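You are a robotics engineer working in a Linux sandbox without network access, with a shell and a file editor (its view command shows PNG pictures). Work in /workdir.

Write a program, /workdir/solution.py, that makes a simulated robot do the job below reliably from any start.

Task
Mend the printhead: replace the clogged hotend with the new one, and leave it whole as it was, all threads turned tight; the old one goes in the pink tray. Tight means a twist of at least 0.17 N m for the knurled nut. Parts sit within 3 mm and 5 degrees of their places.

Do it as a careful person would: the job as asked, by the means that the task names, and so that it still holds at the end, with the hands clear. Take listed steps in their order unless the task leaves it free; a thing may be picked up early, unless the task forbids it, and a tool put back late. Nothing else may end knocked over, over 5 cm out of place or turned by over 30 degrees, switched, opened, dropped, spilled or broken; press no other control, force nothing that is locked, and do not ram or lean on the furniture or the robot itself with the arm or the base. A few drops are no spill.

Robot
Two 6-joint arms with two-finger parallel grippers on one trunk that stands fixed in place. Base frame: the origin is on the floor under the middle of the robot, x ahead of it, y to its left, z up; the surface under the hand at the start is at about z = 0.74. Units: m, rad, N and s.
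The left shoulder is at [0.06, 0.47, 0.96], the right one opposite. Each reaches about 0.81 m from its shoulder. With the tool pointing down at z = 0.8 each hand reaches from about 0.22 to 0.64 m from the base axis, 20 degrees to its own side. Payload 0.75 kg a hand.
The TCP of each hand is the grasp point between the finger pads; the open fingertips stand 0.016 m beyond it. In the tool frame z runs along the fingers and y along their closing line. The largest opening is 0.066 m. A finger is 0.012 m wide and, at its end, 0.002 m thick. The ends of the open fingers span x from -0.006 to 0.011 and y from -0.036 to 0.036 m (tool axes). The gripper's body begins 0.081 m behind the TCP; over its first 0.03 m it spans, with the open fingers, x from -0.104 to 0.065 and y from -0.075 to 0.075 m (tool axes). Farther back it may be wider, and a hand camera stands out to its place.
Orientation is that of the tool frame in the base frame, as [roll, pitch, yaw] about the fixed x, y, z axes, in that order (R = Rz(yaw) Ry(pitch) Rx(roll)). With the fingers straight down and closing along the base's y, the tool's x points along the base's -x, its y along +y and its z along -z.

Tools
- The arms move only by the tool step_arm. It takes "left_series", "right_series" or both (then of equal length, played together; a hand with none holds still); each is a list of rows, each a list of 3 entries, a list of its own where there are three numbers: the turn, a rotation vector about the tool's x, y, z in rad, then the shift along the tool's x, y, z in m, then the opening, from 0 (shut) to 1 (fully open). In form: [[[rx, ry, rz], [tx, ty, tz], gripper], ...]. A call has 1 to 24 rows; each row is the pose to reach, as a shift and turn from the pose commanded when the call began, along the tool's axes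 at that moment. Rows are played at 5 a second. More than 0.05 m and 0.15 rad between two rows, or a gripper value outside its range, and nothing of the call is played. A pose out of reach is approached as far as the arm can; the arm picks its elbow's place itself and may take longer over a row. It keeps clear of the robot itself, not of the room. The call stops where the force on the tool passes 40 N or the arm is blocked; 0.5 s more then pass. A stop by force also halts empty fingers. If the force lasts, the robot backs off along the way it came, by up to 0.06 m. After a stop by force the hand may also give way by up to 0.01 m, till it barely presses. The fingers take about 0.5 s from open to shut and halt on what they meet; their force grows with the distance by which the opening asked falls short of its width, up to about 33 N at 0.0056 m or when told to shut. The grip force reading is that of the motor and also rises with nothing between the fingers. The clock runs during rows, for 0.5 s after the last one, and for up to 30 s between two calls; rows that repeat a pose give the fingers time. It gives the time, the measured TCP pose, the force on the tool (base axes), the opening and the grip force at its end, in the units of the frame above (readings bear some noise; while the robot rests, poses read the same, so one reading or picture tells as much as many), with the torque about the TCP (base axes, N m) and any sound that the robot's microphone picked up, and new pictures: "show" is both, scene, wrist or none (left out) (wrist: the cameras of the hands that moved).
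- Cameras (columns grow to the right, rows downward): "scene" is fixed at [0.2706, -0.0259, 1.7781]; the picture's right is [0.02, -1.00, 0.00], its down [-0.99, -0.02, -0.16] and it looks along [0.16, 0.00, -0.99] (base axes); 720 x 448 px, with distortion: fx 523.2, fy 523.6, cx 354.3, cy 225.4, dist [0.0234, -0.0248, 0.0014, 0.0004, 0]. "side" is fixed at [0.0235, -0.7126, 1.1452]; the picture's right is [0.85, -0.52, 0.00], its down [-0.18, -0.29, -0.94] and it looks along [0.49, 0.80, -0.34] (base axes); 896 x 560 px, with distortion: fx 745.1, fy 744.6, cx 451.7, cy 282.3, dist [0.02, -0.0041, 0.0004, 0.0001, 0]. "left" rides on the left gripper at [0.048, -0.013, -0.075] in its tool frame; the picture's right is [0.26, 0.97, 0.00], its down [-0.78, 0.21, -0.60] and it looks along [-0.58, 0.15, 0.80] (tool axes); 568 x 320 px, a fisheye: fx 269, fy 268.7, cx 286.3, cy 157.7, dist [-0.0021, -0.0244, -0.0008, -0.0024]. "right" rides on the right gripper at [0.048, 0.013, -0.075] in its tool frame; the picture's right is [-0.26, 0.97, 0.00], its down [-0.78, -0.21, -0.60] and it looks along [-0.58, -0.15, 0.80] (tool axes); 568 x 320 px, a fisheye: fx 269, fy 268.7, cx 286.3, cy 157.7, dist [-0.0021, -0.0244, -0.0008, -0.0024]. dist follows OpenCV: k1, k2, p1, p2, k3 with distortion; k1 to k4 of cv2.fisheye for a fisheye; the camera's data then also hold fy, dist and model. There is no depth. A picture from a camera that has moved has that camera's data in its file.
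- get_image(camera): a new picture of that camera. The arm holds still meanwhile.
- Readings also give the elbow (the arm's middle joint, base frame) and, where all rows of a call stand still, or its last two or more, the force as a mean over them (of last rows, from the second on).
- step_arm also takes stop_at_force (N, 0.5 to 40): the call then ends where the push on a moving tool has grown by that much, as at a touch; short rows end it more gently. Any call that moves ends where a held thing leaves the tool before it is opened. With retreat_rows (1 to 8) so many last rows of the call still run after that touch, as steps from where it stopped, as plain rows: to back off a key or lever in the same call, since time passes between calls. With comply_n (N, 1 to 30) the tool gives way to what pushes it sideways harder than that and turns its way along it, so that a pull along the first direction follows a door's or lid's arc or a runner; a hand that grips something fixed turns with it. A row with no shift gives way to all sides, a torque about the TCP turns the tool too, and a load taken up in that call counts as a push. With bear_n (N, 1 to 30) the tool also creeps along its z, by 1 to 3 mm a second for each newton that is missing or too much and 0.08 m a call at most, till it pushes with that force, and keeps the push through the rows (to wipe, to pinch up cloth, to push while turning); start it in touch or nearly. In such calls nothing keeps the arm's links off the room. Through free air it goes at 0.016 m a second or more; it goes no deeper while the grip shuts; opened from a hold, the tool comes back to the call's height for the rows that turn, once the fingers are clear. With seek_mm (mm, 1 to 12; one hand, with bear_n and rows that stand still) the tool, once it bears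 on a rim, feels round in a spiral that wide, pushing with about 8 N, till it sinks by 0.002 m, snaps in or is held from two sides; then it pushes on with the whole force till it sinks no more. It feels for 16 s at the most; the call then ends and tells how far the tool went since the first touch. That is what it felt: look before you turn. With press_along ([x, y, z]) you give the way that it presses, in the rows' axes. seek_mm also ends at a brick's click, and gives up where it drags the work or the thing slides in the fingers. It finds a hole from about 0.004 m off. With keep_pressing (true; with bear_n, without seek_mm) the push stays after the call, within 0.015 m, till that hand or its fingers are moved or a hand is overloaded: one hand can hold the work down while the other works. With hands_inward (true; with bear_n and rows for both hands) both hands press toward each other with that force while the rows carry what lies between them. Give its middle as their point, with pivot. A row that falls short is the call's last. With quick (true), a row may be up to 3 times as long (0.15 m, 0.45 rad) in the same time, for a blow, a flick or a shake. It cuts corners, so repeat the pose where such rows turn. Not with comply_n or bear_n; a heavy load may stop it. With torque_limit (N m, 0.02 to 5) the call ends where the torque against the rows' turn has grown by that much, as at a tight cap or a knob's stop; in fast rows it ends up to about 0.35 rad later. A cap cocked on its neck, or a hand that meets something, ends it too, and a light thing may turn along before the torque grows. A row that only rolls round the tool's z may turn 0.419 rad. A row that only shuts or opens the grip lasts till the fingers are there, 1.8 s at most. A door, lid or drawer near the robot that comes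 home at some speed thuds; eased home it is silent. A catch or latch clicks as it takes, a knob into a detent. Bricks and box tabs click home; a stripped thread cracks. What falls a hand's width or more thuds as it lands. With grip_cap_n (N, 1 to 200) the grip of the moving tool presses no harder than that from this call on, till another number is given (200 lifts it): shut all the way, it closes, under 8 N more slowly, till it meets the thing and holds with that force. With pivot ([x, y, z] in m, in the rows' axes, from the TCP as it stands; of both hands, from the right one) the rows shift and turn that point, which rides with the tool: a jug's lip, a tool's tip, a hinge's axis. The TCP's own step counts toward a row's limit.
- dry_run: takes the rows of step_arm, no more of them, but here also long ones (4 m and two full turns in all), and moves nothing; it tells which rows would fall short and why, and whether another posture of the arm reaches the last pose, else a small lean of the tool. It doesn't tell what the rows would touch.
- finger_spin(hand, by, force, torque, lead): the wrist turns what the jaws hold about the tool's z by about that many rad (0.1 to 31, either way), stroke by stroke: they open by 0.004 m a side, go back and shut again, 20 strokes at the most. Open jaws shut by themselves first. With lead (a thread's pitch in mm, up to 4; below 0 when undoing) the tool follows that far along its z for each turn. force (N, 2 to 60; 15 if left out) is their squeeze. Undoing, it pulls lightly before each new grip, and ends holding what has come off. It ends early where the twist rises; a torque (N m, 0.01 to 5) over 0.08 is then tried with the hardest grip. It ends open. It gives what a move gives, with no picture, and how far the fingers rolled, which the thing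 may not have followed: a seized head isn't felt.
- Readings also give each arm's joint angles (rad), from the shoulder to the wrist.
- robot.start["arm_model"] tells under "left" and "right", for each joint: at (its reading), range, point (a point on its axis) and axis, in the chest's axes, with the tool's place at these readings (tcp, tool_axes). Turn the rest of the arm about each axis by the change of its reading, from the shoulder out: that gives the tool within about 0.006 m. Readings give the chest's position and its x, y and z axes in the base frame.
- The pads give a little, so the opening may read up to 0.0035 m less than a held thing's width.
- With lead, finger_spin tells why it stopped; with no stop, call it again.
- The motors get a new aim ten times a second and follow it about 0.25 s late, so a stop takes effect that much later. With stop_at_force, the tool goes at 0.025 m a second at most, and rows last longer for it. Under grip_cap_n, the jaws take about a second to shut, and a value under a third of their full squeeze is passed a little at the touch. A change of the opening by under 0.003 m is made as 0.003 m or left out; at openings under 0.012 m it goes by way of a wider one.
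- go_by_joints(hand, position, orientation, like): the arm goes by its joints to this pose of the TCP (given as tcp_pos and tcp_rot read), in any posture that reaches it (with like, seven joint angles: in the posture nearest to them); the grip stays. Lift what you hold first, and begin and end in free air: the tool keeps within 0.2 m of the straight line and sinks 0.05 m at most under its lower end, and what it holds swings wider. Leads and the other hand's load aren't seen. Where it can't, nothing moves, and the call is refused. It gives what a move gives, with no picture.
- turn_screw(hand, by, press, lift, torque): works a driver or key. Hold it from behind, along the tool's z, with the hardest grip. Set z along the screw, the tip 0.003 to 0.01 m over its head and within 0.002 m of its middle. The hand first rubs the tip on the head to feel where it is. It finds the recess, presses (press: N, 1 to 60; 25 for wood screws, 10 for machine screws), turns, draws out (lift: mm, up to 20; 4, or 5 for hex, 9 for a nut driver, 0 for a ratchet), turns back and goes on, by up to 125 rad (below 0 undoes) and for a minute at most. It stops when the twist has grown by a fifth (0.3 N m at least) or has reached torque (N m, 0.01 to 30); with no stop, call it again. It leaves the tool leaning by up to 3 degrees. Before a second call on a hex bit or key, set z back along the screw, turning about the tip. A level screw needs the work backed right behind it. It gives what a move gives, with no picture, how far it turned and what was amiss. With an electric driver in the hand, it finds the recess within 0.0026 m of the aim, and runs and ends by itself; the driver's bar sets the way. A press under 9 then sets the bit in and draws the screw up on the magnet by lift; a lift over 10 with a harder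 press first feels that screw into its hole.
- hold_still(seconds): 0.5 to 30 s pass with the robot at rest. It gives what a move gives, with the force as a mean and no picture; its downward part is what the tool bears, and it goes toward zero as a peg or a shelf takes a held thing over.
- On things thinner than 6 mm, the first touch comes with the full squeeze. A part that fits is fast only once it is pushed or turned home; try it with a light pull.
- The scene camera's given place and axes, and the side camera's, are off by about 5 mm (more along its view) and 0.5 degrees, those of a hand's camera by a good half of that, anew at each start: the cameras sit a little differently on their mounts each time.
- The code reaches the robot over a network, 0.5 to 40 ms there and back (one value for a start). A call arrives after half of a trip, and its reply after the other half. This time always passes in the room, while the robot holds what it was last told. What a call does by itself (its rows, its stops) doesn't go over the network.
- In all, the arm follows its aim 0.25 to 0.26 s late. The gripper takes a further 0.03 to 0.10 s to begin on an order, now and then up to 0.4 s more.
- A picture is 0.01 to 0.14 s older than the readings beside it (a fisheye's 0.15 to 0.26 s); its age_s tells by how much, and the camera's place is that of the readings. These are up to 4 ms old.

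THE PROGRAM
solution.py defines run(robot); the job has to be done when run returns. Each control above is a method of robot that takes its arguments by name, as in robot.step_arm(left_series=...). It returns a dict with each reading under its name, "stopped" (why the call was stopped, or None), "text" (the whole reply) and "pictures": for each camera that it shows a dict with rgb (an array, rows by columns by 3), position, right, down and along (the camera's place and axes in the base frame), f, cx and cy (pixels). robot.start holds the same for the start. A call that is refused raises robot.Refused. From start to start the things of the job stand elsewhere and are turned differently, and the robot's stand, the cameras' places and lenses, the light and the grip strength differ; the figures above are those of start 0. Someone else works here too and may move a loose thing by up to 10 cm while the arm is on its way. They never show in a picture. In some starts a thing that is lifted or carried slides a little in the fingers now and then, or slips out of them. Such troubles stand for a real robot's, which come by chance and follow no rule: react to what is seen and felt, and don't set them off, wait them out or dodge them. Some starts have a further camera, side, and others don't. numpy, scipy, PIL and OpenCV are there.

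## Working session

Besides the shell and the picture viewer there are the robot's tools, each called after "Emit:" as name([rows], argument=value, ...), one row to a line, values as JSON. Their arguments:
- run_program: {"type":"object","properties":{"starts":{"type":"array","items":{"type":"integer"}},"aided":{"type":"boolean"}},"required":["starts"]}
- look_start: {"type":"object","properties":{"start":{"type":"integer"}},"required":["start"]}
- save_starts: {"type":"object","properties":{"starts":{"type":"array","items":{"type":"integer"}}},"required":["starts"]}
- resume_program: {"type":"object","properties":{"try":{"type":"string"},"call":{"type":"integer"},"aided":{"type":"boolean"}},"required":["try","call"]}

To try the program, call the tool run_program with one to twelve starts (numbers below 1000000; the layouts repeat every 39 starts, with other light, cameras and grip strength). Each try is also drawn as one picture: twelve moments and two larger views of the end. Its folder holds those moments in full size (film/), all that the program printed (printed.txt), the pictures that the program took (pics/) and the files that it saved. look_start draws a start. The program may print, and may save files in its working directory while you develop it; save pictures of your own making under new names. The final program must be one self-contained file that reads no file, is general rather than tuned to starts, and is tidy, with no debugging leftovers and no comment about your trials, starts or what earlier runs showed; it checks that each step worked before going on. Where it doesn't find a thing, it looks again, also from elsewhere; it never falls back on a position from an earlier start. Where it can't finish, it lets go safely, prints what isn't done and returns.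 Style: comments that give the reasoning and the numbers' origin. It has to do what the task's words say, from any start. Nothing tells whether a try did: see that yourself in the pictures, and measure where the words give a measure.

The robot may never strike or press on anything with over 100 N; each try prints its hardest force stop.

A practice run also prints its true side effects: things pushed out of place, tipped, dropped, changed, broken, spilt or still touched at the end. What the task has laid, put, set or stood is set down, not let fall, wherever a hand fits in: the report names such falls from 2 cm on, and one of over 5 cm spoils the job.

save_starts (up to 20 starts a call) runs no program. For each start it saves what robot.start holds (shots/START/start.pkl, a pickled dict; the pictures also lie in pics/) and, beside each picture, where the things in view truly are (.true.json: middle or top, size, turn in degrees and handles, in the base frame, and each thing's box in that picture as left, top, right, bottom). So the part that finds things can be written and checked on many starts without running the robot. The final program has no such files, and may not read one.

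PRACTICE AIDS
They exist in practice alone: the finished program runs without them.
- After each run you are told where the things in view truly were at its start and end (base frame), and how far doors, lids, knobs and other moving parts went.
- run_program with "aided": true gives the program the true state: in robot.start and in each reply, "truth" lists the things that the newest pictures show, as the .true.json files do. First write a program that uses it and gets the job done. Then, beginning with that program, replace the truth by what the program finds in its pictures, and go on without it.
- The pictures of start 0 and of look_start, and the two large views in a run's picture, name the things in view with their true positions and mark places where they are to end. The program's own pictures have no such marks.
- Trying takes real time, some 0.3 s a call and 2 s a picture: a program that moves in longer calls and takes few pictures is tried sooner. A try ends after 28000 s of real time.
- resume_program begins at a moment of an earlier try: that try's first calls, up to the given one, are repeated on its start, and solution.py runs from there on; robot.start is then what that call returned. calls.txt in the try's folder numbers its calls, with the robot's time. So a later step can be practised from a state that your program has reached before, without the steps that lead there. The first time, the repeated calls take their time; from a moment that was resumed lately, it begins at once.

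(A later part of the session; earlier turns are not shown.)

```bash
cd /workdir/dev; cat models.py arm.py
```

```text
# ---------------------------------------------------------------- the things of the job
# Sizes (mm) and colours are those of the parts, measured in the hand camera's pictures. A thing's
# origin is the middle of its underside. The head's x runs along its bar toward the tray, its y
# from the duct to the motor.

GREY_BLUE, WOOD, GREEN, PINK = (138, 150, 155), (195, 170, 120), (54, 95, 70), (196, 142, 166)
WHITE, SILVER, STEEL, ZINC = (195, 197, 188), (160, 161, 163), (150, 150, 155), (132, 133, 137)
SLATE, DARK, SHADE, BLACK = (92, 92, 98), (67, 68, 70), (45, 45, 47), (35, 35, 38)
YELLOW, BRASS, RED, BLUE = (165, 132, 40), (150, 110, 40), (150, 35, 35), (45, 100, 182)
KNURL, BRONZE, SOOT, CHAR, GOO = (92, 76, 40), (48, 38, 18), (52, 42, 33), (18, 15, 13), (150, 75, 42)
SIDES = (-1, 1)
TIP = 16.                       # fingertips beyond the TCP
BOARD_TOP = 749.                # the table (740) and the board on it (9)
AHEAD = np.array([450, 100, BOARD_TOP])     # the middle of the table before the robot
PITCH = 1.                      # of the studs' thread
THREAD = 6.2                    # a nut rests this high above its seat when it is off the thread
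RIBS = [(-170, 30, 4, 8, 6), (-210, 30, 4, 8, 6), (-190, -80, 6, 26, 5), (-300, 100, 5.5, 25, 6),
        (152, 90, 4, 14.5, 5), (188, 90, 4, 14.5, 5)]      # on the board: x, y, half sizes, height


def octagon(x0, x1, y0, y1, c):
    return np.array([(x0 + c, y0), (x1 - c, y0), (x1, y0 + c), (x1, y1 - c),
                     (x1 - c, y1), (x0 + c, y1), (x0, y1 - c), (x0, y0 + c)], float)


def bevelled(x0, x1, y0, y1, z0, z1, c, colour, below=False):
    wide, small = octagon(x0, x1, y0, y1, c), octagon(x0 + c, x1 - c, y0 + c, y1 - c, c / 10)
    solids = [Solid(wide, z0 + c * below, z1 - c, colour), Solid(wide, z1 - c, z1, colour, top=small)]
    return solids + [Solid(small, z0, z0 + c, colour, top=wide)] * below


def rim(x, a, b, wall, z0, z1, side=SHADE, top=SLATE):
    walls = [(x - a, x + a, -b, wall - b), (x - a, x + a, b - wall, b),
             (x - a, x - a + wall, wall - b, b - wall), (x + a - wall, x + a, wall - b, b - wall)]
    return [box(*w, z0, z1 - .1, side) for w in walls] + [box(*w, z1 - .1, z1, top) for w in walls]


def pin(x, y, r, z0, z1, point):
    return [rod(x, y, r, z0, z1 - 2, STEEL), Solid(ring(x, y, r), z1 - 2, z1, STEEL, top=ring(x, y, point))]


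def board_shape():
    solids = [box(-370, 370, -150, 150, -9, 0, GREY_BLUE), box(-900, 900, -200, 900, -40, -9, WOOD, edges=False)]
    return Shape(solids + [box(x - a, x + a, y - b, y + b, 0, h, SLATE) for x, y, a, b, h in RIBS], 3)


def tray_shape():
    return Shape([box(-56, 56, -54, 54, 0, 4, PINK)] + rim(0, 60, 58, 4, 0, 20, PINK, PINK), 3)


def head_shape():
    solids = bevelled(-75, 75, -75, 85, 0, 8.2, 1.8, GREEN) + bevelled(-63.9, 63.9, -57.7, 28.1, 8.2, 28, 3, DARK)
    solids += [box(-21.2, 21.2, 33.8, 76.1, 8.2, 29, BLACK)] + bevelled(-21.2, 21.2, 33.8, 76.1, 29, 33, 2.8, ZINC)
    solids += rim(0, 14.5, 16.5, 2, 28, 33.3)
    for i in SIDES:
        solids += [rod(15.45 * i, 54.95 + 15.45 * j, 2, 33, 33.2, BLACK, 8) for j in SIDES]
        solids += [rod(54.3 * i, -50.1, 3.05, 28, 28.5, STEEL)] + rim(56 * i, 5.9, 18.4, 2.2, 28, 35.7)
        solids += [rod(34 * i, 0, 4.9, 28, 44, BRASS)] + pin(34 * i, 0, 3.1, 44, 64, 2)
        solids += [rod(27 * i, -43, 4, 28, 44, DARK)] + pin(27 * i, -43, 2.2, 44, 56.3, 1.6)
    return Shape(solids, 2)


def hotend_shape(fins, gaps, sock, nozzle, goo=()):
    lengthwise = pose((0, 0, 8), (np.pi / 2, 0, 0))
    solids = [box(-10.9, 10.9, y - .9, y + .9, 0, 16, fins) for y in np.linspace(-12.1, 12.1, 8)]
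    solids += [box(-10.3, 10.3, -12, 12, .3, 15.7, gaps, edges=False), rod(0, 0, 1.85, 13, 24.6, STEEL, place=lengthwise),
               rod(0, 0, 3.3, 41.3, 45.3, nozzle, place=lengthwise),
               Solid(ring(0, 0, 2.7), 45.3, 49, nozzle, top=ring(0, 0, .5), place=lengthwise)]
    return Shape(solids + bevelled(-9.3, 9.3, -41.3, -24.6, 1.6, 14.4, 2.6, sock, True) + list(goo), 1.)


def bar_shape():
    return Shape([box(-44, 44, -9, 9, 0, 9, RED)] + [rod(34 * i, 0, 3.9, 9, 9.05, BLACK) for i in SIDES], 1.)


def nut_shape(top, side):
    return Shape([rod(0, 0, 8, 0, 5, side, edges=False), rod(0, 0, 12.1, 5, 14.9, side, 24),
                  rod(0, 0, 12.1, 14.9, 15, top, 24), rod(0, 0, 3, 15, 15.05, BLACK)], .8)


def duct_shape():
    solids = [box(-35.3, 35.3, -17.2, 17.2, 0, 4.8, YELLOW), box(-14.8, 14.8, -14.8, 14.8, 4.8, 16, SHADE),
              rod(0, 0, 5.3, 16, 16.1, STEEL, 16)]
    for i in SIDES:
        solids += [rod(27 * i, 0, 3.6, 4.8, 4.85, DARK)] + [rod(11.46 * i, 11.46 * j, 2.1, 16, 16.2, STEEL, 8) for j in SIDES]
    return Shape(solids, 1.)


def cover_shape():
    solids = bevelled(-61.2, 61.2, -21.2, 21.2, 26.5, 47, .8, WHITE)
    solids += [box(7.5 * i - 1.06, 7.5 * i + 1.06, -12.9, 12.9, 47, 47.05, BLACK) for i in range(-4, 5)]
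    for i in SIDES:
        solids += [box(*sorted((51.7 * i, 61.2 * i)), -20.6, 20.6, 6.5, 26.5, WHITE),
                   box(*sorted((53.5 * i, 58.5 * i)), -15, 15, 0, 6.5, WHITE)]
    return Shape(solids)


@lru_cache(None)
def finger_shape(opening):
    """Both fingers in the tool frame: two wedges with a round knuckle, and the linkage as a blind."""
    solids = []
    for s in SIDES:
        def wedge(back, front, z0, z1, **more):
            a, b = (rect(x0, x1, *sorted((s * (y0 + opening / 2), s * (y1 + opening / 2)))) for x0, x1, y0, y1 in (back, front))
            return Solid(a, z0, z1, SHADE, top=b, **more)
        solids += [wedge((-20.3, 19.3, 5.45, 24.6), (-1.6, 8.3, .47, 1.95), -38, TIP),
                   wedge((-31.4, 0, 8.4, 22), (-20.3, 0, 5.45, 22), -70, -38),
                   Solid(ring(19.2, 50.7, 8.64, 18), *sorted((s * 6.5, s * 26)), SHADE,
                         place=pose((0, s * opening / 2, 0), (-np.pi / 2, 0, 0))),
                   wedge((-32, 36, 10, 27), (-18, 16, 6, 24), -85, -36, edges=False),
                   wedge((10, 38, 9, 27), (10, 26.8, 6.5, 26), -85, -50.7, edges=False)]
    return Shape(solids)


# The gripper's rail, its camera, and the paddle on the side away from the camera.
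GRIPPER_BODY = Shape([box(-35, 35, -75, 75, -95, -60, SHADE), box(35, 65, -35, 35, -115, -68, SHADE),
                      box(-110, -35, -40, 40, -135, -90, SHADE)], 10)


# ---------------------------------------------------------------- the arms

JOINTS = [0, 1, 3, 4, 5, 6]     # the third reading is of a joint that this arm doesn't have
WIDEST = 66.                    # largest opening
REACH = 582.                    # shoulder to wrist; the straight arm spans 606, and is sluggish near that
STIFFNESS = np.array([200, 200, 200, 45, 45, 10.])     # N m / rad, from the joints' lag under load


def upright(yaw):
    """Tool pointing down; at yaw 0 the fingers close along y and the camera is on the -x side."""
    return flat(0, 0, 0, yaw) @ np.diag([-1., 1., -1., 1.])


class Arm:
    """One arm in the terms of its own readings (base frame, mm)."""

    def __init__(self, robot, side):
        self.robot, self.side = robot, side
        start = robot.start
        model = start['arm_model'][side]
        axes, chest = np.array(start['chest axes']), np.array(start['chest position'])
        self.at = np.array(model['at'])[JOINTS]
        self.limits = np.array(model['range'])[JOINTS]
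        self.points = (np.array(model['point'])[JOINTS] @ axes + chest) * 1000
        self.axes = unit(np.array(model['axis'])[JOINTS] @ axes)
        self.home = pose((np.array(model['tcp']) @ axes + chest) * 1000)
        self.home[:3, :3] = Rot.from_matrix((np.array(model['tool_axes']) @ axes).T).as_matrix()
        self.shoulder, self.wrist = self.points[1], apply(inv(self.home), self.points[4])
        self.sounds = []
        self.take_in(start)
        self.command = self.read.copy()
        self.grip = min(self.opening / WIDEST, 1.)
        # Friction holds each joint short of its command by `play`, whichever way it comes, and
        # the arm's weight by `sag`. First guesses (degrees); both are learnt from every free move.
        self.play = rad([.12, .75, .4, .15, .25, .2])
        self.sag = rad([.05, -.5, .25, 0., -.2, .1])

    def take_in(self, reply):
        side = self.side
        self.reply = reply
        self.read = pose(np.array(reply[side + '_tcp_pos']) * 1000)
        self.read[:3, :3] = Rot.from_euler('xyz', reply[side + '_tcp_rot']).as_matrix()
        self.q = self.solve(self.read, np.array(reply[side + '_joint angles'])[JOINTS])
        self.opening = reply[side + '_opening'] * 1000
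        self.force = np.array(reply[side + '_ft_force'])
        self.torque = np.array(reply[side + '_wrist_torque']) @ self.read[:3, 2]
        self.sounds += [line for line in reply['text'].split('\n') if line.startswith('heard')]

    def forward(self, q):
        """Tool pose at these joint angles, and its Jacobian (turns count as at a lever of 200 mm)."""
        T, axes, points = np.eye(4), [], []
        turns = Rot.from_rotvec(self.axes * (q - self.at)[:, None]).as_matrix()
        for axis, point, R in zip(self.axes, self.points, turns):
            axes.append(T[:3, :3] @ axis)
            points.append(apply(T, point))
            E = np.eye(4)
            E[:3, :3], E[:3, 3] = R, point - R @ point
            T = T @ E
        T = T @ self.home
        return T, np.hstack([np.cross(axes, T[:3, 3] - points), np.array(axes) * 200]).T

    def solve(self, T, q):
        """Joint angles near q for a tool pose."""
        q = np.array(q, float)
        for _ in range(25):
            F, J = self.forward(q)
            miss = np.r_[T[:3, 3] - F[:3, 3], 200 * Rot.from_matrix(T[:3, :3] @ F[:3, :3].T).as_rotvec()]
            if norm(miss) < .02:
                break
            q += np.clip(np.linalg.solve(J.T @ J + 4 * np.eye(6), J.T @ miss), -.3, .3)
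        return q

    def reach(self, q, at, place):
        """q with the shoulder and the elbow turned so that the tool's point `at` comes to a place."""
        q = np.array(q, float)
        for _ in range(25):
            T, J = self.forward(q)
            miss = place - apply(T, at)
            if norm(miss) < .02:
                break
            J = J[:3, :3] + np.cross(J[3:, :3].T, T[:3, :3] @ at).T / 200
            q[:3] += np.clip(np.linalg.solve(J.T @ J + 4 * np.eye(3), J.T @ miss), -.3, .3)
            q[2] = max(q[2], rad(8))
        return q

    def joints_for(self, T):
        """Joint angles for a tool pose: of the wrist's two ways to take it, the nearer one that is in range."""
        q = self.reach(np.r_[self.q[:3], 0, 0, 0], self.wrist, apply(T, self.wrist))
        F, J = self.forward(q)
        z, y, last = J[3:, 3:].T / 200
        axes = Rot.from_matrix(np.array([np.cross(y, z), y, z]).T)
        a, b, c = (axes.inv() * Rot.from_matrix(T[:3, :3] @ F[:3, :3].T) * axes).as_euler('ZYZ')
        ways = (np.array([(a, b, c), (a + np.pi, -b, c + np.pi)]) * (1, 1, np.sign(z @ last)) + np.pi) % (2 * np.pi) - np.pi
        q[3:] = min(ways, key=lambda w: abs(w[0]) + abs(w[0] - self.q[3]) + 9 * (np.abs(w).max() > rad(170)))
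        return self.solve(T, q)

    def path(self, T, step):
        """Joint angles on the way to T. The fingertips go straight, and the wrist's joints turn evenly,
        which keeps them in range and takes them smoothly past the straight wrist."""
        end, tip = self.joints_for(T), np.array([0, 0, TIP])
        a, b = (apply(self.forward(q)[0], tip) for q in (self.q, end))
        n = int(np.ceil(max(norm(b - a) / step, np.abs(end - self.q).max() / .12, 1)))
        return [self.reach(self.q + s * (end - self.q), tip, a + s * (b - a)) for s in np.arange(1, n + 1) / n]

    @staticmethod
    def line(A, B, step):
        """Poses from A to B, no more than `step` and 0.14 rad apart."""
        x = twist(inv(A) @ B)
        n = int(np.ceil(max(norm(x[:3]) / step, norm(x[3:]) / .14, 1)))
        return [A @ untwist(x * s) for s in np.arange(1, n + 1) / n]

    def play_rows(self, rows, **options):
        """One call, with rows of turn and shift from the commanded pose; tells whether all were played."""
        series = [[x[3:].tolist(), (x[:3] / 1000).tolist(), self.grip] for x in rows]
        self.take_in(self.robot.step_arm(**{self.side + '_series': series}, **options))
        done = not self.reply['stopped'] and 'out of reach' not in self.reply['text']
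        self.command = self.command @ untwist(rows[-1]) if done else self.read.copy()
        if not done and 'torque_limit' in options:
            # The joint runs on a little past the stop; its twist shows where the command was left.
            self.command = self.read @ flat(0, 0, 0, -self.torque / STIFFNESS[5])
        return done

    def send(self, poses, opening=None, **options):
        """Play commanded poses, with long steps divided."""
        if opening is not None:
            self.grip = float(np.clip(opening / WIDEST, 0, 1))
        poses = [T for A, B in zip([self.command] + poses, poses) for T in self.line(A, B, 48)]
        return all(self.play_rows([twist(inv(self.command) @ T) for T in poses[i:i + 24]], **options)
                   for i in range(0, len(poses), 24))

    def lead(self):
        """How far each joint's command is ahead of its reading."""
        return self.solve(self.command, self.q) - self.q

    def led(self, lead):
        """The command that lies `lead` ahead of the joints' readings."""
        return self.forward(self.q + lead)[0] @ inv(self.forward(self.q)[0]) @ self.read

    def follow(self, path, opening=None, free=True, **options):
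        """Bring the readings along these joint angles: each joint is commanded ahead by its play and sag."""
        start = last = self.q
        lead, way, commands = self.lead(), np.zeros(6), []
        for q in path:
            moving = np.abs(q - last) > rad(.04)
            way, last = np.where(moving, np.sign(q - last), way), np.where(moving, q, last)
            lead = np.where(way != 0, self.sag + way * self.play, np.clip(lead, self.sag - .8 * self.play, self.sag + .8 * self.play))
            commands.append(self.led(q - start + lead))
        done = self.send(commands + commands[-1:], opening, **options)
        if free and done:
            slid = (way != 0) & (way * (self.q - start) > rad(.3))
            miss = np.clip(np.where(slid, q - self.q, 0), -rad(1), rad(1))
            self.sag += .3 * miss
            self.play = np.clip(self.play + .15 * miss * way, rad(.05), rad(2))
        return done

    def nudge(self, miss, lever, weights):
        """One small correction of the point at `lever` from the TCP (base axes).

        The joints stick and then slip by some 0.2 degrees, so each one that is moved adds an
        error of its own: take the set of joints that promises the least error in all.
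        """
        J = self.forward(self.q)[1]
        J[:3] += np.cross(J[3:].T, lever).T / 200
        J, miss = J * weights[:, None], miss * np.repeat([1, 200], 3) * weights

        def outcome(used):
            change = np.linalg.lstsq(J * used, miss, rcond=1e-3)[0] * used
            return np.sum((J @ change - miss) ** 2) + np.sum((rad(.06) * J * used) ** 2) + 500 * change @ change, change
        change = min((outcome(np.array(used)) for used in product((0, 1), repeat=6) if any(used)), key=lambda o: o[0])[1]
        way, lead = np.sign(change), self.lead()
        fresh = change + self.sag + way * self.play
        # A joint that has had this command already, and stuck, is urged by as much again.
        urged = way * np.maximum(way * fresh, way * lead + np.maximum(.8 * np.abs(change), rad(.08)))
        rest = np.clip(lead, self.sag - .7 * self.play, self.sag + .7 * self.play)
        return self.send([self.led(np.where(way != 0, urged, rest))])

    def push(self, force, at):
        """Lead the joints so far that the point `at` of the tool pushes with this force (N, base axes)."""
        T, J = self.forward(self.q)
        lever = T[:3, :3] @ np.asarray(at, float) / 1000
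        bend = J.T @ np.r_[np.asarray(force) / 1000, np.cross(lever, force) / 200] / STIFFNESS
        command = self.led(bend + self.sag + self.play * np.clip(bend / rad(.5), -1, 1))
        return self.send(self.line(self.command, command, 5) + [command])

    def roll(self, angle, step=rad(22), **options):
        """Turn the last joint alone; a row that only rolls may be up to 24 degrees long."""
        left = abs(angle)
        while left > 1e-6:
            now = min(left, 23 * step)
            n = int(np.ceil(now / step - 1e-6))
            rows = [np.array([0, 0, 0, 0, 0, np.sign(angle) * now * min(i, n) / n]) for i in range(1, n + 2)]
            if not self.play_rows(rows, **options):
                return False
            left -= now
        return True
```

```bash
cd /workdir/dev; sed -n 1,300p world.py
```

```text
# ---------------------------------------------------------------- what is where

class Trouble(Exception):
    """A step didn't work out; it may be tried again."""


def lying(shift, turn):
    """Doubt (mm, rad) in the pose of a thing that lies flat."""
    return np.array([shift, shift, 0, 0, 0, turn])


def loose(shift, turn):
    return np.repeat([shift, turn], 3)


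def hold(at, yaw, lean=0., off=3.3):
    """Tool pose with the fingertips at a point; their middle lies 3.3 mm off the tool's axis."""
    return pose(at) @ upright(rad(yaw)) @ pose(rv=(0, rad(lean), 0)) @ pose((-off, 0, -TIP))


class Thing:
    """A rigid thing. It lies loose, or rides with its holder: a hand, or the head."""

    def __init__(self, name, shape, seat=None, entry=0., width=0., gape=0., holds=()):
        """A part has a seat on the head, meets its guides `entry` above it, and is gripped across
        `width`, with the fingers coming open to `gape`, in one of the tool poses `holds`."""
        self.name, self.shape, self.seat, self.entry = name, shape, seat, entry
        self.width, self.gape, self.holds = width, gape, holds
        self.holder, self.local, self.lost = None, flat(0, 0, BOARD_TOP), True
        self.low, self.high = shape.corners.min(0), shape.corners.max(0)
        self.looks = [shape]            # bare metal is light or dark, as what it mirrors
        self.rests = [np.eye(4)]        # the ways in which it can lie
        self.tipping = None             # how to tip it off its side: holds, width, turn of the tool
        self.period = None              # the step by which its slots or fins repeat

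    @property
    def T(self):
        return self.local if self.holder is None else self.holder.T @ self.local

    @T.setter
    def T(self, T):
        self.local = T if self.holder is None else inv(self.holder.T) @ T

    def hand_to(self, holder):
        T = self.T
        self.holder = holder
        self.T = T

    def lose(self):
        self.hand_to(None)
        self.lost = True

    def middle(self):
        return pose(apply(self.T, self.shape.centre))

    def move(self, step):
        """Shift the thing and turn it about its middle (base axes)."""
        self.T = self.middle() @ untwist(step) @ inv(self.middle()) @ self.T

    def doubt(self, shift):
        """A thing that is known to lie flat keeps its height and stays level."""
        return lying(shift, shift / 70) if tilt_of(self.T) < 1e-3 else loose(.7 * shift, shift / 50)


def erring(T, error):
    """A pose, shifted and turned on the spot (base axes)."""
    E = pose(T[:3, 3] + error[:3], error[3:])
    E[:3, :3] = E[:3, :3] @ T[:3, :3]
    return E


class Eye:
    """A camera whose true pose is its read pose and an error, which its pictures reveal.

    The error is `effect` times some unknown causes, kept in a Kalman filter. The last six of
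    them are a plain shift and turn.
    """

    def __init__(self, robot, name, read, doubts):
        self.robot, self.name, self.read = robot, name, read
        self.mount, self.gain = np.eye(4), np.ones(3)
        self.causes, self.spread = np.zeros(len(doubts)), np.diag(doubts) ** 2

    effect = np.eye(6)

    @property
    def T(self):
        return erring(self.read, self.effect @ self.causes)

    @property
    def cov(self):
        return self.effect @ self.spread @ self.effect.T

    @property
    def camera(self):
        return self.T @ self.mount

    def miss(self, T, at=(0, 0, 0)):
        """What the point `at` lacks to where T puts it, and the turn that is lacking (base axes)."""
        return np.r_[apply(T, at) - apply(self.T, at), twist(T @ inv(self.T))[3:]]

    def blur(self, doubt):
        self.spread = self.spread + np.diag(np.r_[np.zeros(len(self.spread) - 6), doubt]) ** 2

    def assume(self, T):
        self.causes = self.causes + np.r_[np.zeros(len(self.causes) - 6), self.miss(T)]

    def learn(self, T, cov):
        gain = self.spread @ self.effect.T @ inv(self.cov)
        self.causes = self.causes + gain @ self.miss(T)
        self.spread = self.spread - gain @ (self.cov - cov) @ gain.T
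        self.assume(T)

    def picture(self):
        return Picture(self.robot.get_image(camera=self.name)['pictures'][self.name])


class Hand(Arm, Eye):
    """An arm with its camera, moved in the terms of what the cameras see."""

    def __init__(self, robot, side):
        Arm.__init__(self, robot, side)
        # Its causes of error: the whole room seems shifted (by the overhead camera's own error), and
        # each joint reads off by up to some degrees, most of all at the wrist.
        Eye.__init__(self, robot, side, self.read, np.r_[loose(10, .01), .01, .012, .02, .04, .03, .04, loose(1, .005)])
        self.load, self.width, self.last = None, 0., self.read.copy()
        self.find_mount(Picture(robot.start['pictures'][side]))

    def take_in(self, reply):
        Arm.take_in(self, reply)
        self.effect = self.effect_at(self.q)

    def effect_at(self, q):
        T, J = self.forward(q)
        room = np.eye(6)
        room[:3, 3:] = np.cross(np.eye(3), T[:3, 3] - AHEAD).T
        return np.hstack([room, J / loose(1, 200)[:, None], np.eye(6)])

    def find_mount(self, pic):
        """The camera sits up to some 9 mm off its given place: the fingers in its picture tell where."""
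        T = inv(pic.read) @ self.read
        backdrop = Shape([box(-900, 900, -900, 900, 200, 210, STEEL, edges=False)])
        fingers = finger_shape(round(self.opening, 1))
        edges = Edges(pic, [(fingers, T), (backdrop, T)], 0, 100)
        shifts = np.mgrid[-5:5.1, -5:5.1, -10.5:11:1.5].reshape(3, -1).T
        px = pic.project(apply(T, edges.X)[None] + shifts[:, None])
        out = 3 * np.sign(edges.after - edges.before)[:, :1] * edges.across
        contrast = np.clip((pic.colours(px + out) - pic.colours(px - out)).mean(2), 0, 50).mean(1)
        first = pose(shifts[contrast.argmax()]) @ T
        fit = Fit(pic, [(fingers, first), (backdrop, T)], {0: 5}, [([0], np.eye(4), np.diag(loose(2, .003)) ** 2)])
        note('mount', self.side, fit.share[0], (untwist(fit.steps[0]) @ first - T)[:3, 3])
        self.mount = inv(untwist(fit.steps[0]) @ first if fit.share[0] > .4 else T)

    def picture(self):
        # What the filter's causes don't explain (the gears' play, the links' give) is about a
        # millimetre and a quarter of a degree, and more after a long way.
        way, angle = norm(twist(inv(self.last) @ self.read).reshape(2, 3), axis=1)
        swing = norm((self.last - self.read)[:3, 2])
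        self.blur(loose(.6 + .008 * way + .3 * angle + 1.5 * swing, .005 + 3e-5 * way + .002 * angle + .006 * swing))
        self.last = self.read.copy()
        return Eye.picture(self)

    def as_read(self, T):
        return erring(T, -self.effect @ self.causes)

    def stretch(self, T):
        return norm(apply(self.as_read(T), self.wrist) - self.shoulder)

    def strain(self, T):
        """0 for a pose that the arm takes with ease, 1 at the limit of its reach or of a joint."""
        if self.stretch(T) > 604:
            return 2. + (self.stretch(T) - 604) / 20
        q = self.joints_for(self.as_read(T))
        room = np.minimum(q - self.limits[:, 0], self.limits[:, 1] - q).min()
        return max(0., (self.stretch(T) - REACH) / 20, 1 - (room - rad(4)) / rad(12))

    def check(self, done):
        if self.load is not None and self.opening < self.width - 4:
            thing, self.load = self.load, None
            thing.lose()
            raise Trouble('the %s slipped out of the fingers' % thing.name)
        if not done:
            raise Trouble('the %s arm was stopped: %s' % (self.side, self.reply['stopped'] or 'out of reach'))

    def go(self, T, opening=None, step=30., free=True):
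        """In a straight line; `free` is false where the hand may meet something."""
        if self.stretch(T) > 610:
            raise Trouble('a place is out of the %s arm\'s reach' % self.side)
        goal = erring(T, -self.effect_at(self.joints_for(self.as_read(T))) @ self.causes)
        self.check(self.follow(self.path(goal, step), opening, free))

    def settle(self, T, within, at=(0, 0, TIP), height=2., tries=4):
        """Creep till the point `at` is so many mm from its aim, sideways and in height."""
        weights = np.array([1, 1, within / height, .2, .2, .25])
        for _ in range(tries):
            miss = self.miss(T, at)
            if norm(miss * loose(1, 200) * weights) < 1.3 * within + .3 and norm(miss[:2]) < within:
                return
            self.check(self.nudge(miss, self.read[:3, :3] @ np.asarray(at, float), weights))

    def press(self, force, at=(3.3, 0, TIP)):
        """Push down with the fingertips (below 0: pull up; 0: let the joints rest)."""
        self.check(self.push((0, 0, -force), at))

    def set_fingers(self, opening):
        self.check(self.send([self.command], opening))

    def take(self, thing, width, fixed=False):
        """Shut the fingers on a thing; unless it is fixed, it rides with the hand from now on."""
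        before = self.opening
        self.set_fingers(0)
        # The pads give, so the opening may read up to 3.5 mm less than the width.
        if not width - 4 < self.opening < width + 4.5:
            closed = self.opening
            self.set_fingers(before)
            thing.lose()
            raise Trouble('the fingers closed to %.0f mm on the %s' % (closed, thing.name))
        self.load, self.width = thing, self.opening
        if not fixed:
            thing.hand_to(self)

    def release(self, opening):
        if self.load.holder is self:
            self.load.hand_to(None)
        self.load = None
        self.set_fingers(opening)


def tint(colours):
    """Hue (two numbers) and brightness against the bare board's; glare and shade leave the hue alone."""
    a, b = np.sqrt(colours + 10), np.sqrt(np.array(GREY_BLUE) + 10.)
    hue = (unit(a) - unit(b)) @ np.array([[5, -5, 0], [3, 3, -6.]]).T
    return np.dstack([hue, 2.5 * np.log(norm(a, axis=-1) / norm(b))])


def softened(tints):
    """Strong tints scaled down, so that a thing's pale parts count nearly as much as its bold ones."""
    return tints / np.sqrt(1 + np.sum(tints ** 2, 2, keepdims=True) / .5 ** 2)


Match = namedtuple('Match', 'merit share look T')


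class World:
    """The things of the job, kept up to date by fitting their shapes to the pictures."""

    def __init__(self, robot):
        self.left, self.right = Hand(robot, 'left'), Hand(robot, 'right')
        # The board's place in the overhead camera's picture is the reference for all else, so
        # that only this camera's height and tilt are in doubt.
        self.overhead = Eye(robot, 'scene', Picture(robot.start['pictures']['scene']).read, np.array([.1, .1, 6, .003, .003, 1e-4]))
        self.board, self.tray = Thing('board', board_shape()), Thing('tray', tray_shape())
        self.head = Thing('printhead', head_shape())
        self.cover = Thing('cover', cover_shape(), flat(0, 0, 29), 6.7, 42.6, 60,
                           [hold((0, 0, 33.5), a, lean) for lean in (0, 15, -15) for a in (180, 0)])
        self.cover.period = (7.5, 0, 0)
        self.duct = Thing('fan duct', duct_shape(), flat(0, -43, 44), 12.3, 29.6, 42,
                          [hold((0, 0, 7.5), a, lean) for lean in (0, 15, -15) for a in (180, 0)])
        self.bar = Thing('clamp bar', bar_shape(), flat(0, 0, 44), 20, 18, 32,
                         [hold((0, 0, 3 + abs(lean) / 15), a, lean) for lean in (0, 15, -15) for a in (180, 0)])
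        # On its narrow side, the bar falls over by itself from a tilt of 27 degrees on.
        self.bar.rests.append(pose((0, 4.5, 9), (np.pi / 2, 0, 0)))
        self.bar.tipping = [hold((0, 0, 10), a) for a in (0, 180)], 9, rad([38, 0, 0])
        # A nut is held on the tool's axis, to be turned about it.
        round_holds = [hold((0, 0, 4.5), a, off=0) for a in range(0, 360, 30)]
        self.nuts = [Thing(name, nut_shape(BRASS, KNURL), flat(34 * i, 0, 53), 11, 24.4, 35, round_holds)
                     for name, i in zip(('left nut', 'right nut'), SIDES)]
        for nut in self.nuts:
            nut.looks.append(nut_shape(BRONZE, BRONZE))
        # The fingertips stay above the pocket's rim, and between the studs.
        by_heatsink = (flat(0, 0, 28), 5.3, 21.8, 29, [hold((0, -4, 8), a, lean) for lean in (0, 15, -15, 28, -28) for a in (90, 270)])
        goo = [rod(1, -34, 4.5, 14.4, 14.6, GOO, edges=False)]
        self.old = Thing('clogged hotend', hotend_shape(SOOT, CHAR, SOOT, SOOT, goo), *by_heatsink)
        self.new = Thing('new hotend', hotend_shape(SILVER, DARK, BLUE, BRASS), *by_heatsink)
        self.new.looks.append(hotend_shape(SLATE, BLACK, BLUE, BRASS))
        for hotend in (self.old, self.new):
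            hotend.period = (0, 3.46, 0)
            # On its side it is taken by the heatsink's ends, above the throat. The gripper clears
            # the board at leans from 30 degrees (toward its paddle) to 50 (toward its camera).
            hotend.rests.append(pose((-8, 0, 10.9), (0, np.pi / 2, 0)))
            hotend.tipping = [hold((0, 0, 16), a, 28) for a in (0, 180)], 26, rad([0, -76, 0])
        self.parts = [self.cover, self.duct, *self.nuts, self.bar, self.old]
        for part in self.parts:
            part.holder, part.local, part.lost = self.head, part.seat, False
        self.things = [self.board, self.tray, self.head, self.new] + self.parts

    def placed(self):
        return [t for t in self.things if not t.lost and not (t.holder is self.head and self.head.lost)]

    def scene(self, eye, things):
        view = inv(eye.camera)
        hands = [(finger_shape(round(h.opening, 1)), view @ h.T) for h in (self.left, self.right)]
        return [(t.shape, view @ t.T) for t in things] + hands

    def picture(self, eye):
        """A new picture, with its brightness and colour cast evened out on the bare board."""
        pic = eye.picture()
        px = np.mgrid[10:pic.w:12, 10:pic.h:12].reshape(2, -1).T
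```

```bash
cd /workdir/dev; sed -n 301,544p world.py
```

```text
        px = px[pic.inside(px)]
        bare = (cast(self.scene(eye, self.placed()), pic.rays(px))[1] == GREY_BLUE).all(1)
        seen = pic.colours(px[None])[0][bare]
        seen = seen[(norm(unit(seen + 1) - unit(np.array(GREY_BLUE)), axis=1) < .09) & (seen[:, 1] > 85)]
        if len(seen) > 25:
            eye.gain = GREY_BLUE / np.median(seen, 0)
        pic.smooth *= eye.gain.astype(np.float32)
        return pic

    def fit(self, eye, pic, doubts, camera=True):
        """Fit things, each within its doubt, to a picture, and the camera's pose with them."""
        things, view = self.placed(), inv(eye.camera)
        cov = eye.cov * camera
        tracked, motions = {}, []
        for thing, doubt in doubts.items():
            F = view @ thing.middle()
            spread = doubt[0] ** 2 + (doubt[5] * thing.shape.radius / 2) ** 2
            if thing.holder is not eye:
                spread += cov[0, 0] + cov[3, 3] * norm((eye.T - thing.middle())[:3, 3]) ** 2
            tracked[things.index(thing)] = 4 * np.sqrt(spread) * pic.f[0] / norm(F[:3, 3])
            motions.append(([i for i, t in enumerate(things) if thing in (t, t.holder)], F, np.diag(doubt ** 2)))
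        motions.append(([i for i, t in enumerate(things) if t.holder is not eye], view @ pose(eye.T[:3, 3]), cov))
        return Fit(pic, self.scene(eye, things), tracked, motions)

    def observe(self, eye, pic, doubts, wanted=()):
        """Update the camera, and the things of which enough edges are there; gives those things."""
        fit, belief = self.fit(eye, pic, doubts), (eye.causes, eye.spread)
        if any([self.change_look(pic, fit.scene, thing) for thing in wanted if len(thing.looks) > 1]):
            fit = self.fit(eye, pic, doubts)
        # A right fit finds some three in four edges, a wrong one a third. Then things are farther
        # off than was thought: try with more doubt, and from where the colours fall into place.
        for by_colours in (False, True):
            poor = fit.whole < .58 or any(share < .5 for t, share in zip(doubts, fit.share) if t in wanted)
            if poor and eye is not self.overhead:
                eye.blur(loose(5, .03))
                if by_colours:
                    self.line_up(eye, pic)
                other = self.fit(eye, pic, {t: doubt * (4 if t in wanted else 1) for t, doubt in doubts.items()})
                if other.merit > 1.08 * fit.merit + 15:
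                    fit, belief = other, (eye.causes, eye.spread)
        eye.causes, eye.spread = belief
        seen = [t for t, share, count in zip(doubts, fit.share, fit.count) if share >= .42 and count >= 25]
        for thing, step in zip(doubts, fit.steps):
            if thing in seen:
                thing.move(step)
        if any(t.holder is not eye for t in seen):
            about = pose(eye.T[:3, 3])
            eye.learn(about @ inv(untwist(fit.steps[-1])) @ inv(about) @ eye.T, fit.cov)
        for thing in wanted:
            if thing in seen:
                self.count_slots(eye, pic, thing)
        return seen

    @staticmethod
    def edges_found(pic, scene, index, shape, T):
        """The share of its edges that the picture has of a shape at T, put in for one thing of a scene."""
        weight = Edges(pic, scene[:index] + [(shape, T)] + scene[index + 1:], index).search(T, 2)[1]
        return np.sum(weight > .2) / (len(weight) + 20)

    def change_look(self, pic, scene, thing):
        """Give a thing the look that suits the picture best; tells whether that is another one."""
        index, before = self.placed().index(thing), thing.shape
        thing.shape = max(thing.looks, key=lambda look: self.edges_found(pic, scene, index, look, scene[index][1]) + .1 * (look is before))
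        return thing.shape is not before

    def hue_agrees(self, eye, pic, thing):
        """Whether the picture shows at least a quarter of the thing's hue where that is strong."""
        things = self.placed()
        px = pic.project(apply(inv(eye.camera) @ thing.T, thing.shape.corners))
        px = np.mgrid[0:1:16j, 0:1:16j].reshape(2, -1).T * np.ptp(px, axis=0) + px.min(0)
        px = px[pic.inside(px)]
        if not len(px):
            return False
        _, colour, index = cast(self.scene(eye, things), pic.rays(px))
        want, seen = tint(np.nan_to_num(colour)[None])[0, :, :2], tint(pic.colours(px[None]))[0, :, :2]
        strong = (index == things.index(thing)) & (norm(want, axis=1) > .5)
        if strong.sum() < 6:
            return thing is self.cover      # which is white
        return np.median(np.sum(seen * want, 1)[strong] / np.sum(want ** 2, 1)[strong]) > .25

    def count_slots(self, eye, pic, thing):
        """A fit may have locked on to the next slot or fin: move on while that leaves fewer edges unfound."""
        for _ in range(3 if thing.period else 0):
            poses = [thing.T @ pose(np.multiply(thing.period, k)) for k in (0, -1, 1)]
            scene, index = self.scene(eye, self.placed()), self.placed().index(thing)
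            best = np.argmax([self.edges_found(pic, scene, index, thing.shape, inv(eye.camera) @ T) + .015 * (T is poses[0]) for T in poses])
            if not best:
                return
            note('slot', thing.name, best)
            thing.T = poses[best]
            thing.move(self.fit(eye, pic, {thing: thing.doubt(1)}, False).steps[0])

    def line_up(self, eye, pic):
        """Shift and turn the camera's pose till the colours about the head fall roughly where the picture has them."""
        at = self.head.T[:3, 3]
        px = np.mgrid[4:pic.w:7, 4:pic.h:7].reshape(2, -1).T
        rays, scene = pic.rays(px[pic.inside(px)]), self.scene(eye, [t for t in self.placed() if t.holder is not eye])
        depth, colour, _ = cast(scene[:-2], rays)
        X = apply(eye.camera, rays * np.minimum(depth, 9999)[:, None])
        near = norm(X - at, axis=1) < 125
        if near.sum() < 50:
            return
        X, want = X[near], tint(colour[near][None])
        hidden = np.zeros((pic.h, pic.w), np.uint8)
        shape, T = scene[-2 if eye is self.left else -1]
        for solid in shape.solids:
            if apply(T, solid.corners)[:, 2].min() > -30:
                cv2.fillConvexPoly(hidden, cv2.convexHull(pic.project(apply(T, solid.corners)).astype(np.int32)), 1)
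        moves = [pose(at) @ flat(x, y, 0, rad(a)) @ pose(-at) for x, y, a in product(range(-44, 45, 4), range(-44, 45, 4), (-6, -2, 2, 6))]
        camera = eye.camera
        px = np.array([pic.project(apply(inv(D @ camera), X)) for D in moves])
        valid = pic.inside(px) & (cv2.remap(hidden, *px.astype(np.float32).transpose(2, 0, 1), cv2.INTER_NEAREST) == 0)
        wrong = np.minimum(np.sum((tint(pic.colours(px)) - want) ** 2, 2), .5)
        eye.assume(moves[np.argmin((np.sum(wrong * valid, 1) + 5) / (valid.sum(1) + 10))] @ eye.T)

    def guesses(self, eye, pic, thing, look, rest, near, radius, floor):
        """Likely poses of a thing in its rest pose `rest` about a place, by its colours as seen from above."""
        riders = [t for t in self.things if t.holder is thing]
        model = [(look, rest)] + [(t.shape, rest @ t.local) for t in riders]
        middle = apply(rest, thing.shape.centre)
        cell = max(thing.shape.radius / 30, radius / 170, 1.)
        n = int(thing.shape.radius / cell) + 5
        above = pose((middle[0], middle[1], 1500), (np.pi, 0, 0))
        grid = np.mgrid[-n:n + 1, -n:n + 1].T.reshape(-1, 2) * (cell, -cell)
        rays = unit(np.c_[grid, np.full(len(grid), 1500.)])
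        depth, colour, _ = cast([(s, inv(above) @ T) for s, T in model], rays)
        solid = np.isfinite(depth).reshape(2 * n + 1, -1)
        height = np.where(solid, (1500 - depth * rays[:, 2]).reshape(solid.shape), 0)
        colour = np.where(solid[..., None], colour.reshape(solid.shape + (3,)), GREY_BLUE)
        pattern = softened(tint(cv2.GaussianBlur(colour.astype(np.float32), (0, 0), 1.5)))
        level = np.where(cv2.dilate(solid.astype(np.uint8), np.ones((9, 9))), np.round(height / 22), -1)

        m = int(radius / cell) + n
        xy = np.mgrid[-m:m + 1, -m:m + 1].T * cell + near[:2]
        known = self.scene(eye, [t for t in self.placed() if t is not thing and t not in riders])
        yaws = np.arange(0, 1 if thing in self.nuts else 360, 15)
        misfit = np.zeros((len(yaws),) + xy.shape[:2], np.float32)
        for layer in (level == k for k in np.unique(level[level >= 0])):
            # The picture, drawn on the level of this layer. Known things count as bare board where
            # they hide that level, or look as they should.
            X = apply(inv(eye.camera), np.dstack([xy, np.full(xy.shape[:2], BOARD_TOP + floor + height[layer].mean())]))
            px, coarse = pic.project(X), X[1::3, 1::3]
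            depth, behind, _ = cast(known, unit(coarse.reshape(-1, 3)))
            usual = tint(np.where(np.isfinite(behind), behind, GREY_BLUE).reshape(coarse.shape))
            hides = depth.reshape(coarse.shape[:2]) < norm(coarse, axis=2)
            usual = cv2.resize(np.dstack([usual, hides]), X.shape[:2], interpolation=cv2.INTER_NEAREST)
            seen = tint(cv2.GaussianBlur(pic.colours(px), (0, 0), 1.2))
            blind = (usual[..., 3] > 0) | ~pic.inside(px) | (norm(seen - usual[..., :3], axis=2) < .5 * norm(usual[..., :3], axis=2))
            # The hand and the head cast soft shadows: take the board's local brightness out.
            bare, shade = ~blind & (norm(seen[..., :2], axis=2) < .25), 0
            for bound in (.8, .2, .12):
                weight = (bare & (np.abs(seen[..., 2] - shade) < bound)).astype(np.float32)
                sums = cv2.GaussianBlur(np.dstack([weight * seen[..., 2], weight]).astype(np.float32), (0, 0), 10 / cell)
                shade = sums[..., 0] / (sums[..., 1] + .01)
            seen[..., 2] -= shade
            seen = softened(seen) * ~blind[..., None]
            seen = np.dstack([-2 * seen, np.sum(seen ** 2, 2)]).astype(np.float32)
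            kernels = (np.dstack([pattern, np.ones(solid.shape)]) * layer[..., None]).astype(np.float32)
            for i, yaw in enumerate(yaws):
                turned = cv2.warpAffine(kernels, cv2.getRotationMatrix2D((n, n), -float(yaw), 1), solid.shape)
                misfit[i] += sum(cv2.filter2D(seen[..., c], -1, turned[..., c]) for c in range(4))
        # 0 for a perfect match, 1 for the bare board.
        misfit = 1 + misfit / np.sum(pattern ** 2)
        allowed = norm(xy - near[:2], axis=2) < radius
        if not self.board.lost:
            # On the head, or on and about the board; the leaflet behind it shows the parts too.
            ground, size = (self.head, (75, 85)) if floor else (self.board, (420, 190))
            allowed &= (np.abs(apply(inv(ground.T), np.dstack([xy, xy[..., 0] * 0]))[..., :2]) < size).all(2)
        misfit[:, ~allowed] = 9
        # A heatsink looks lighter or darker than the board, as one sees between its fins or not.
        # So the colours tell where a hotend is, but every turn about that place has to be tried.
        slack, most = (.7, 24) if thing in (self.old, self.new) else (.25, 5)
        found, bound = [], misfit.min() + slack * (misfit.min() < .9)
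        while misfit.min() < bound and len(found) < most:
            i, row, column = np.unravel_index(misfit.argmin(), misfit.shape)
            found.append(flat(*xy[row, column], BOARD_TOP + floor, rad(yaws[i])) @ flat(*-middle[:2]) @ rest)
            misfit[i, norm(xy - xy[row, column], axis=2) < (12 if len(yaws) == 1 else np.inf)] = 9
        return found

    def search(self, eye, pic, thing, near, radius, share=.45):
        """Find a lost thing that lies somewhere about a place: guess by colours, decide by edges."""
        before, close = thing.T, thing.seat is not None and eye is not self.overhead
        others = [t for t in self.placed() if t.seat is not None and t is not thing] * close
        thing.lost = False

        def fitted(look, T, doubt):
            thing.shape, thing.T = look, T
            fit = self.fit(eye, pic, {thing: doubt}, False)
            thing.move(fit.steps[0])
            valid = (fit.count[0] >= 25 and all(norm((t.middle() - thing.middle())[:3, 3]) > 8 for t in others)
                     and self.hue_agrees(eye, pic, thing))
            return Match(fit.count[0] * fit.share[0] ** 2 * valid, fit.share[0], look, thing.T)

        def best(matches):
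            return max(matches, key=lambda match: match.merit, default=Match(0, 0, thing.shape, before))
        starts, floors = [], [0]
        if close and norm(near[:2] - self.head.T[:2, 3]) < 110:
            # It may have fallen back onto its guides, or onto the head's block or the parts on it.
            starts = [(look, self.head.T @ raised(thing.seat, z)) for look in thing.looks for z in np.linspace(0, thing.entry, 3)]
            floors = [0, 8, 28, 48]
        for look, rest, floor in product(thing.looks, thing.rests, floors):
            starts += [(look, T) for T in self.guesses(eye, pic, thing, look, rest, near, radius, floor)]
        matches = sorted((fitted(*start, lying(4 if close else 10, .12)) for start in starts), key=lambda match: -match.merit)
        result = best(matches)
        if close and matches:
            # It may lean on something. For a part that was set down level, that has to fit clearly better.
            free = np.array([4, 4, 4, .15, .15, .12])
            leaning = best(fitted(match.look, match.T, free) for match in matches[:4])
            about = pose(apply(leaning.T, thing.shape.centre))
            leans = [about @ pose((0, 0, 3), .3 * np.array([np.cos(a), np.sin(a), 0])) @ inv(about) for a in rad(np.arange(0, 360, 60))]
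            leaning = best([leaning] + [fitted(leaning.look, D @ leaning.T, free) for D in leans])
            sunk = BOARD_TOP - apply(leaning.T, thing.shape.corners)[:, 2].min()
            if sunk > 1:
                sight = (leaning.T - eye.camera)[:3, 3]
                leaning = fitted(leaning.look, pose(sight / sight[2] * sunk) @ leaning.T, free * (.3, .3, 0, .2, .2, .2))
            if leaning.merit > (.9 if thing is self.new else 1.2) * result.merit:
                result = leaning
        if not result.merit or result.share < share:
            thing.T, thing.lost = before, True
            return False
        thing.shape, thing.T = result.look, result.T
        self.count_slots(eye, pic, thing)
        # What looks the same from both ends is taken to have turned the least.
        if thing in (self.cover, self.duct, self.bar, *self.nuts) and abs(yaw_of(inv(before) @ thing.T)) > np.pi / 2:
            thing.T = thing.T @ flat(0, 0, 0, np.pi) if tilt_of(thing.T) < 1 else thing.T
        note('found', thing.name, result.share, thing.looks.index(thing.shape), twist(inv(self.board.T) @ thing.T))
        return True

    def clearance(self, T, opening, obstacles):
        """The least gap between a gripper at T and obstacles, given as (shape, pose)."""
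        gaps = []
        for shape in (finger_shape(opening), GRIPPER_BODY):
            corners = apply(T, shape.corners)
            # The leaflet stands behind the board, 45 mm or more from its edge.
            gaps.append(195 - apply(inv(self.board.T), corners)[:, 1].max())
            # The robot keeps off its own base plate, which lies before the table's edge.
            gaps.append((corners[:, ::2] - (190, 830)).max(1).min())
            for other, place in obstacles:
                gaps.append(other.distance(apply(inv(place), corners)).min())
                gaps.append(shape.distance(apply(inv(T) @ place, other.points[::3])).min())
        return min(gaps)

    def obstacles(self, *but):
        return [(t.shape, t.T) for t in self.placed() if t not in but]
```

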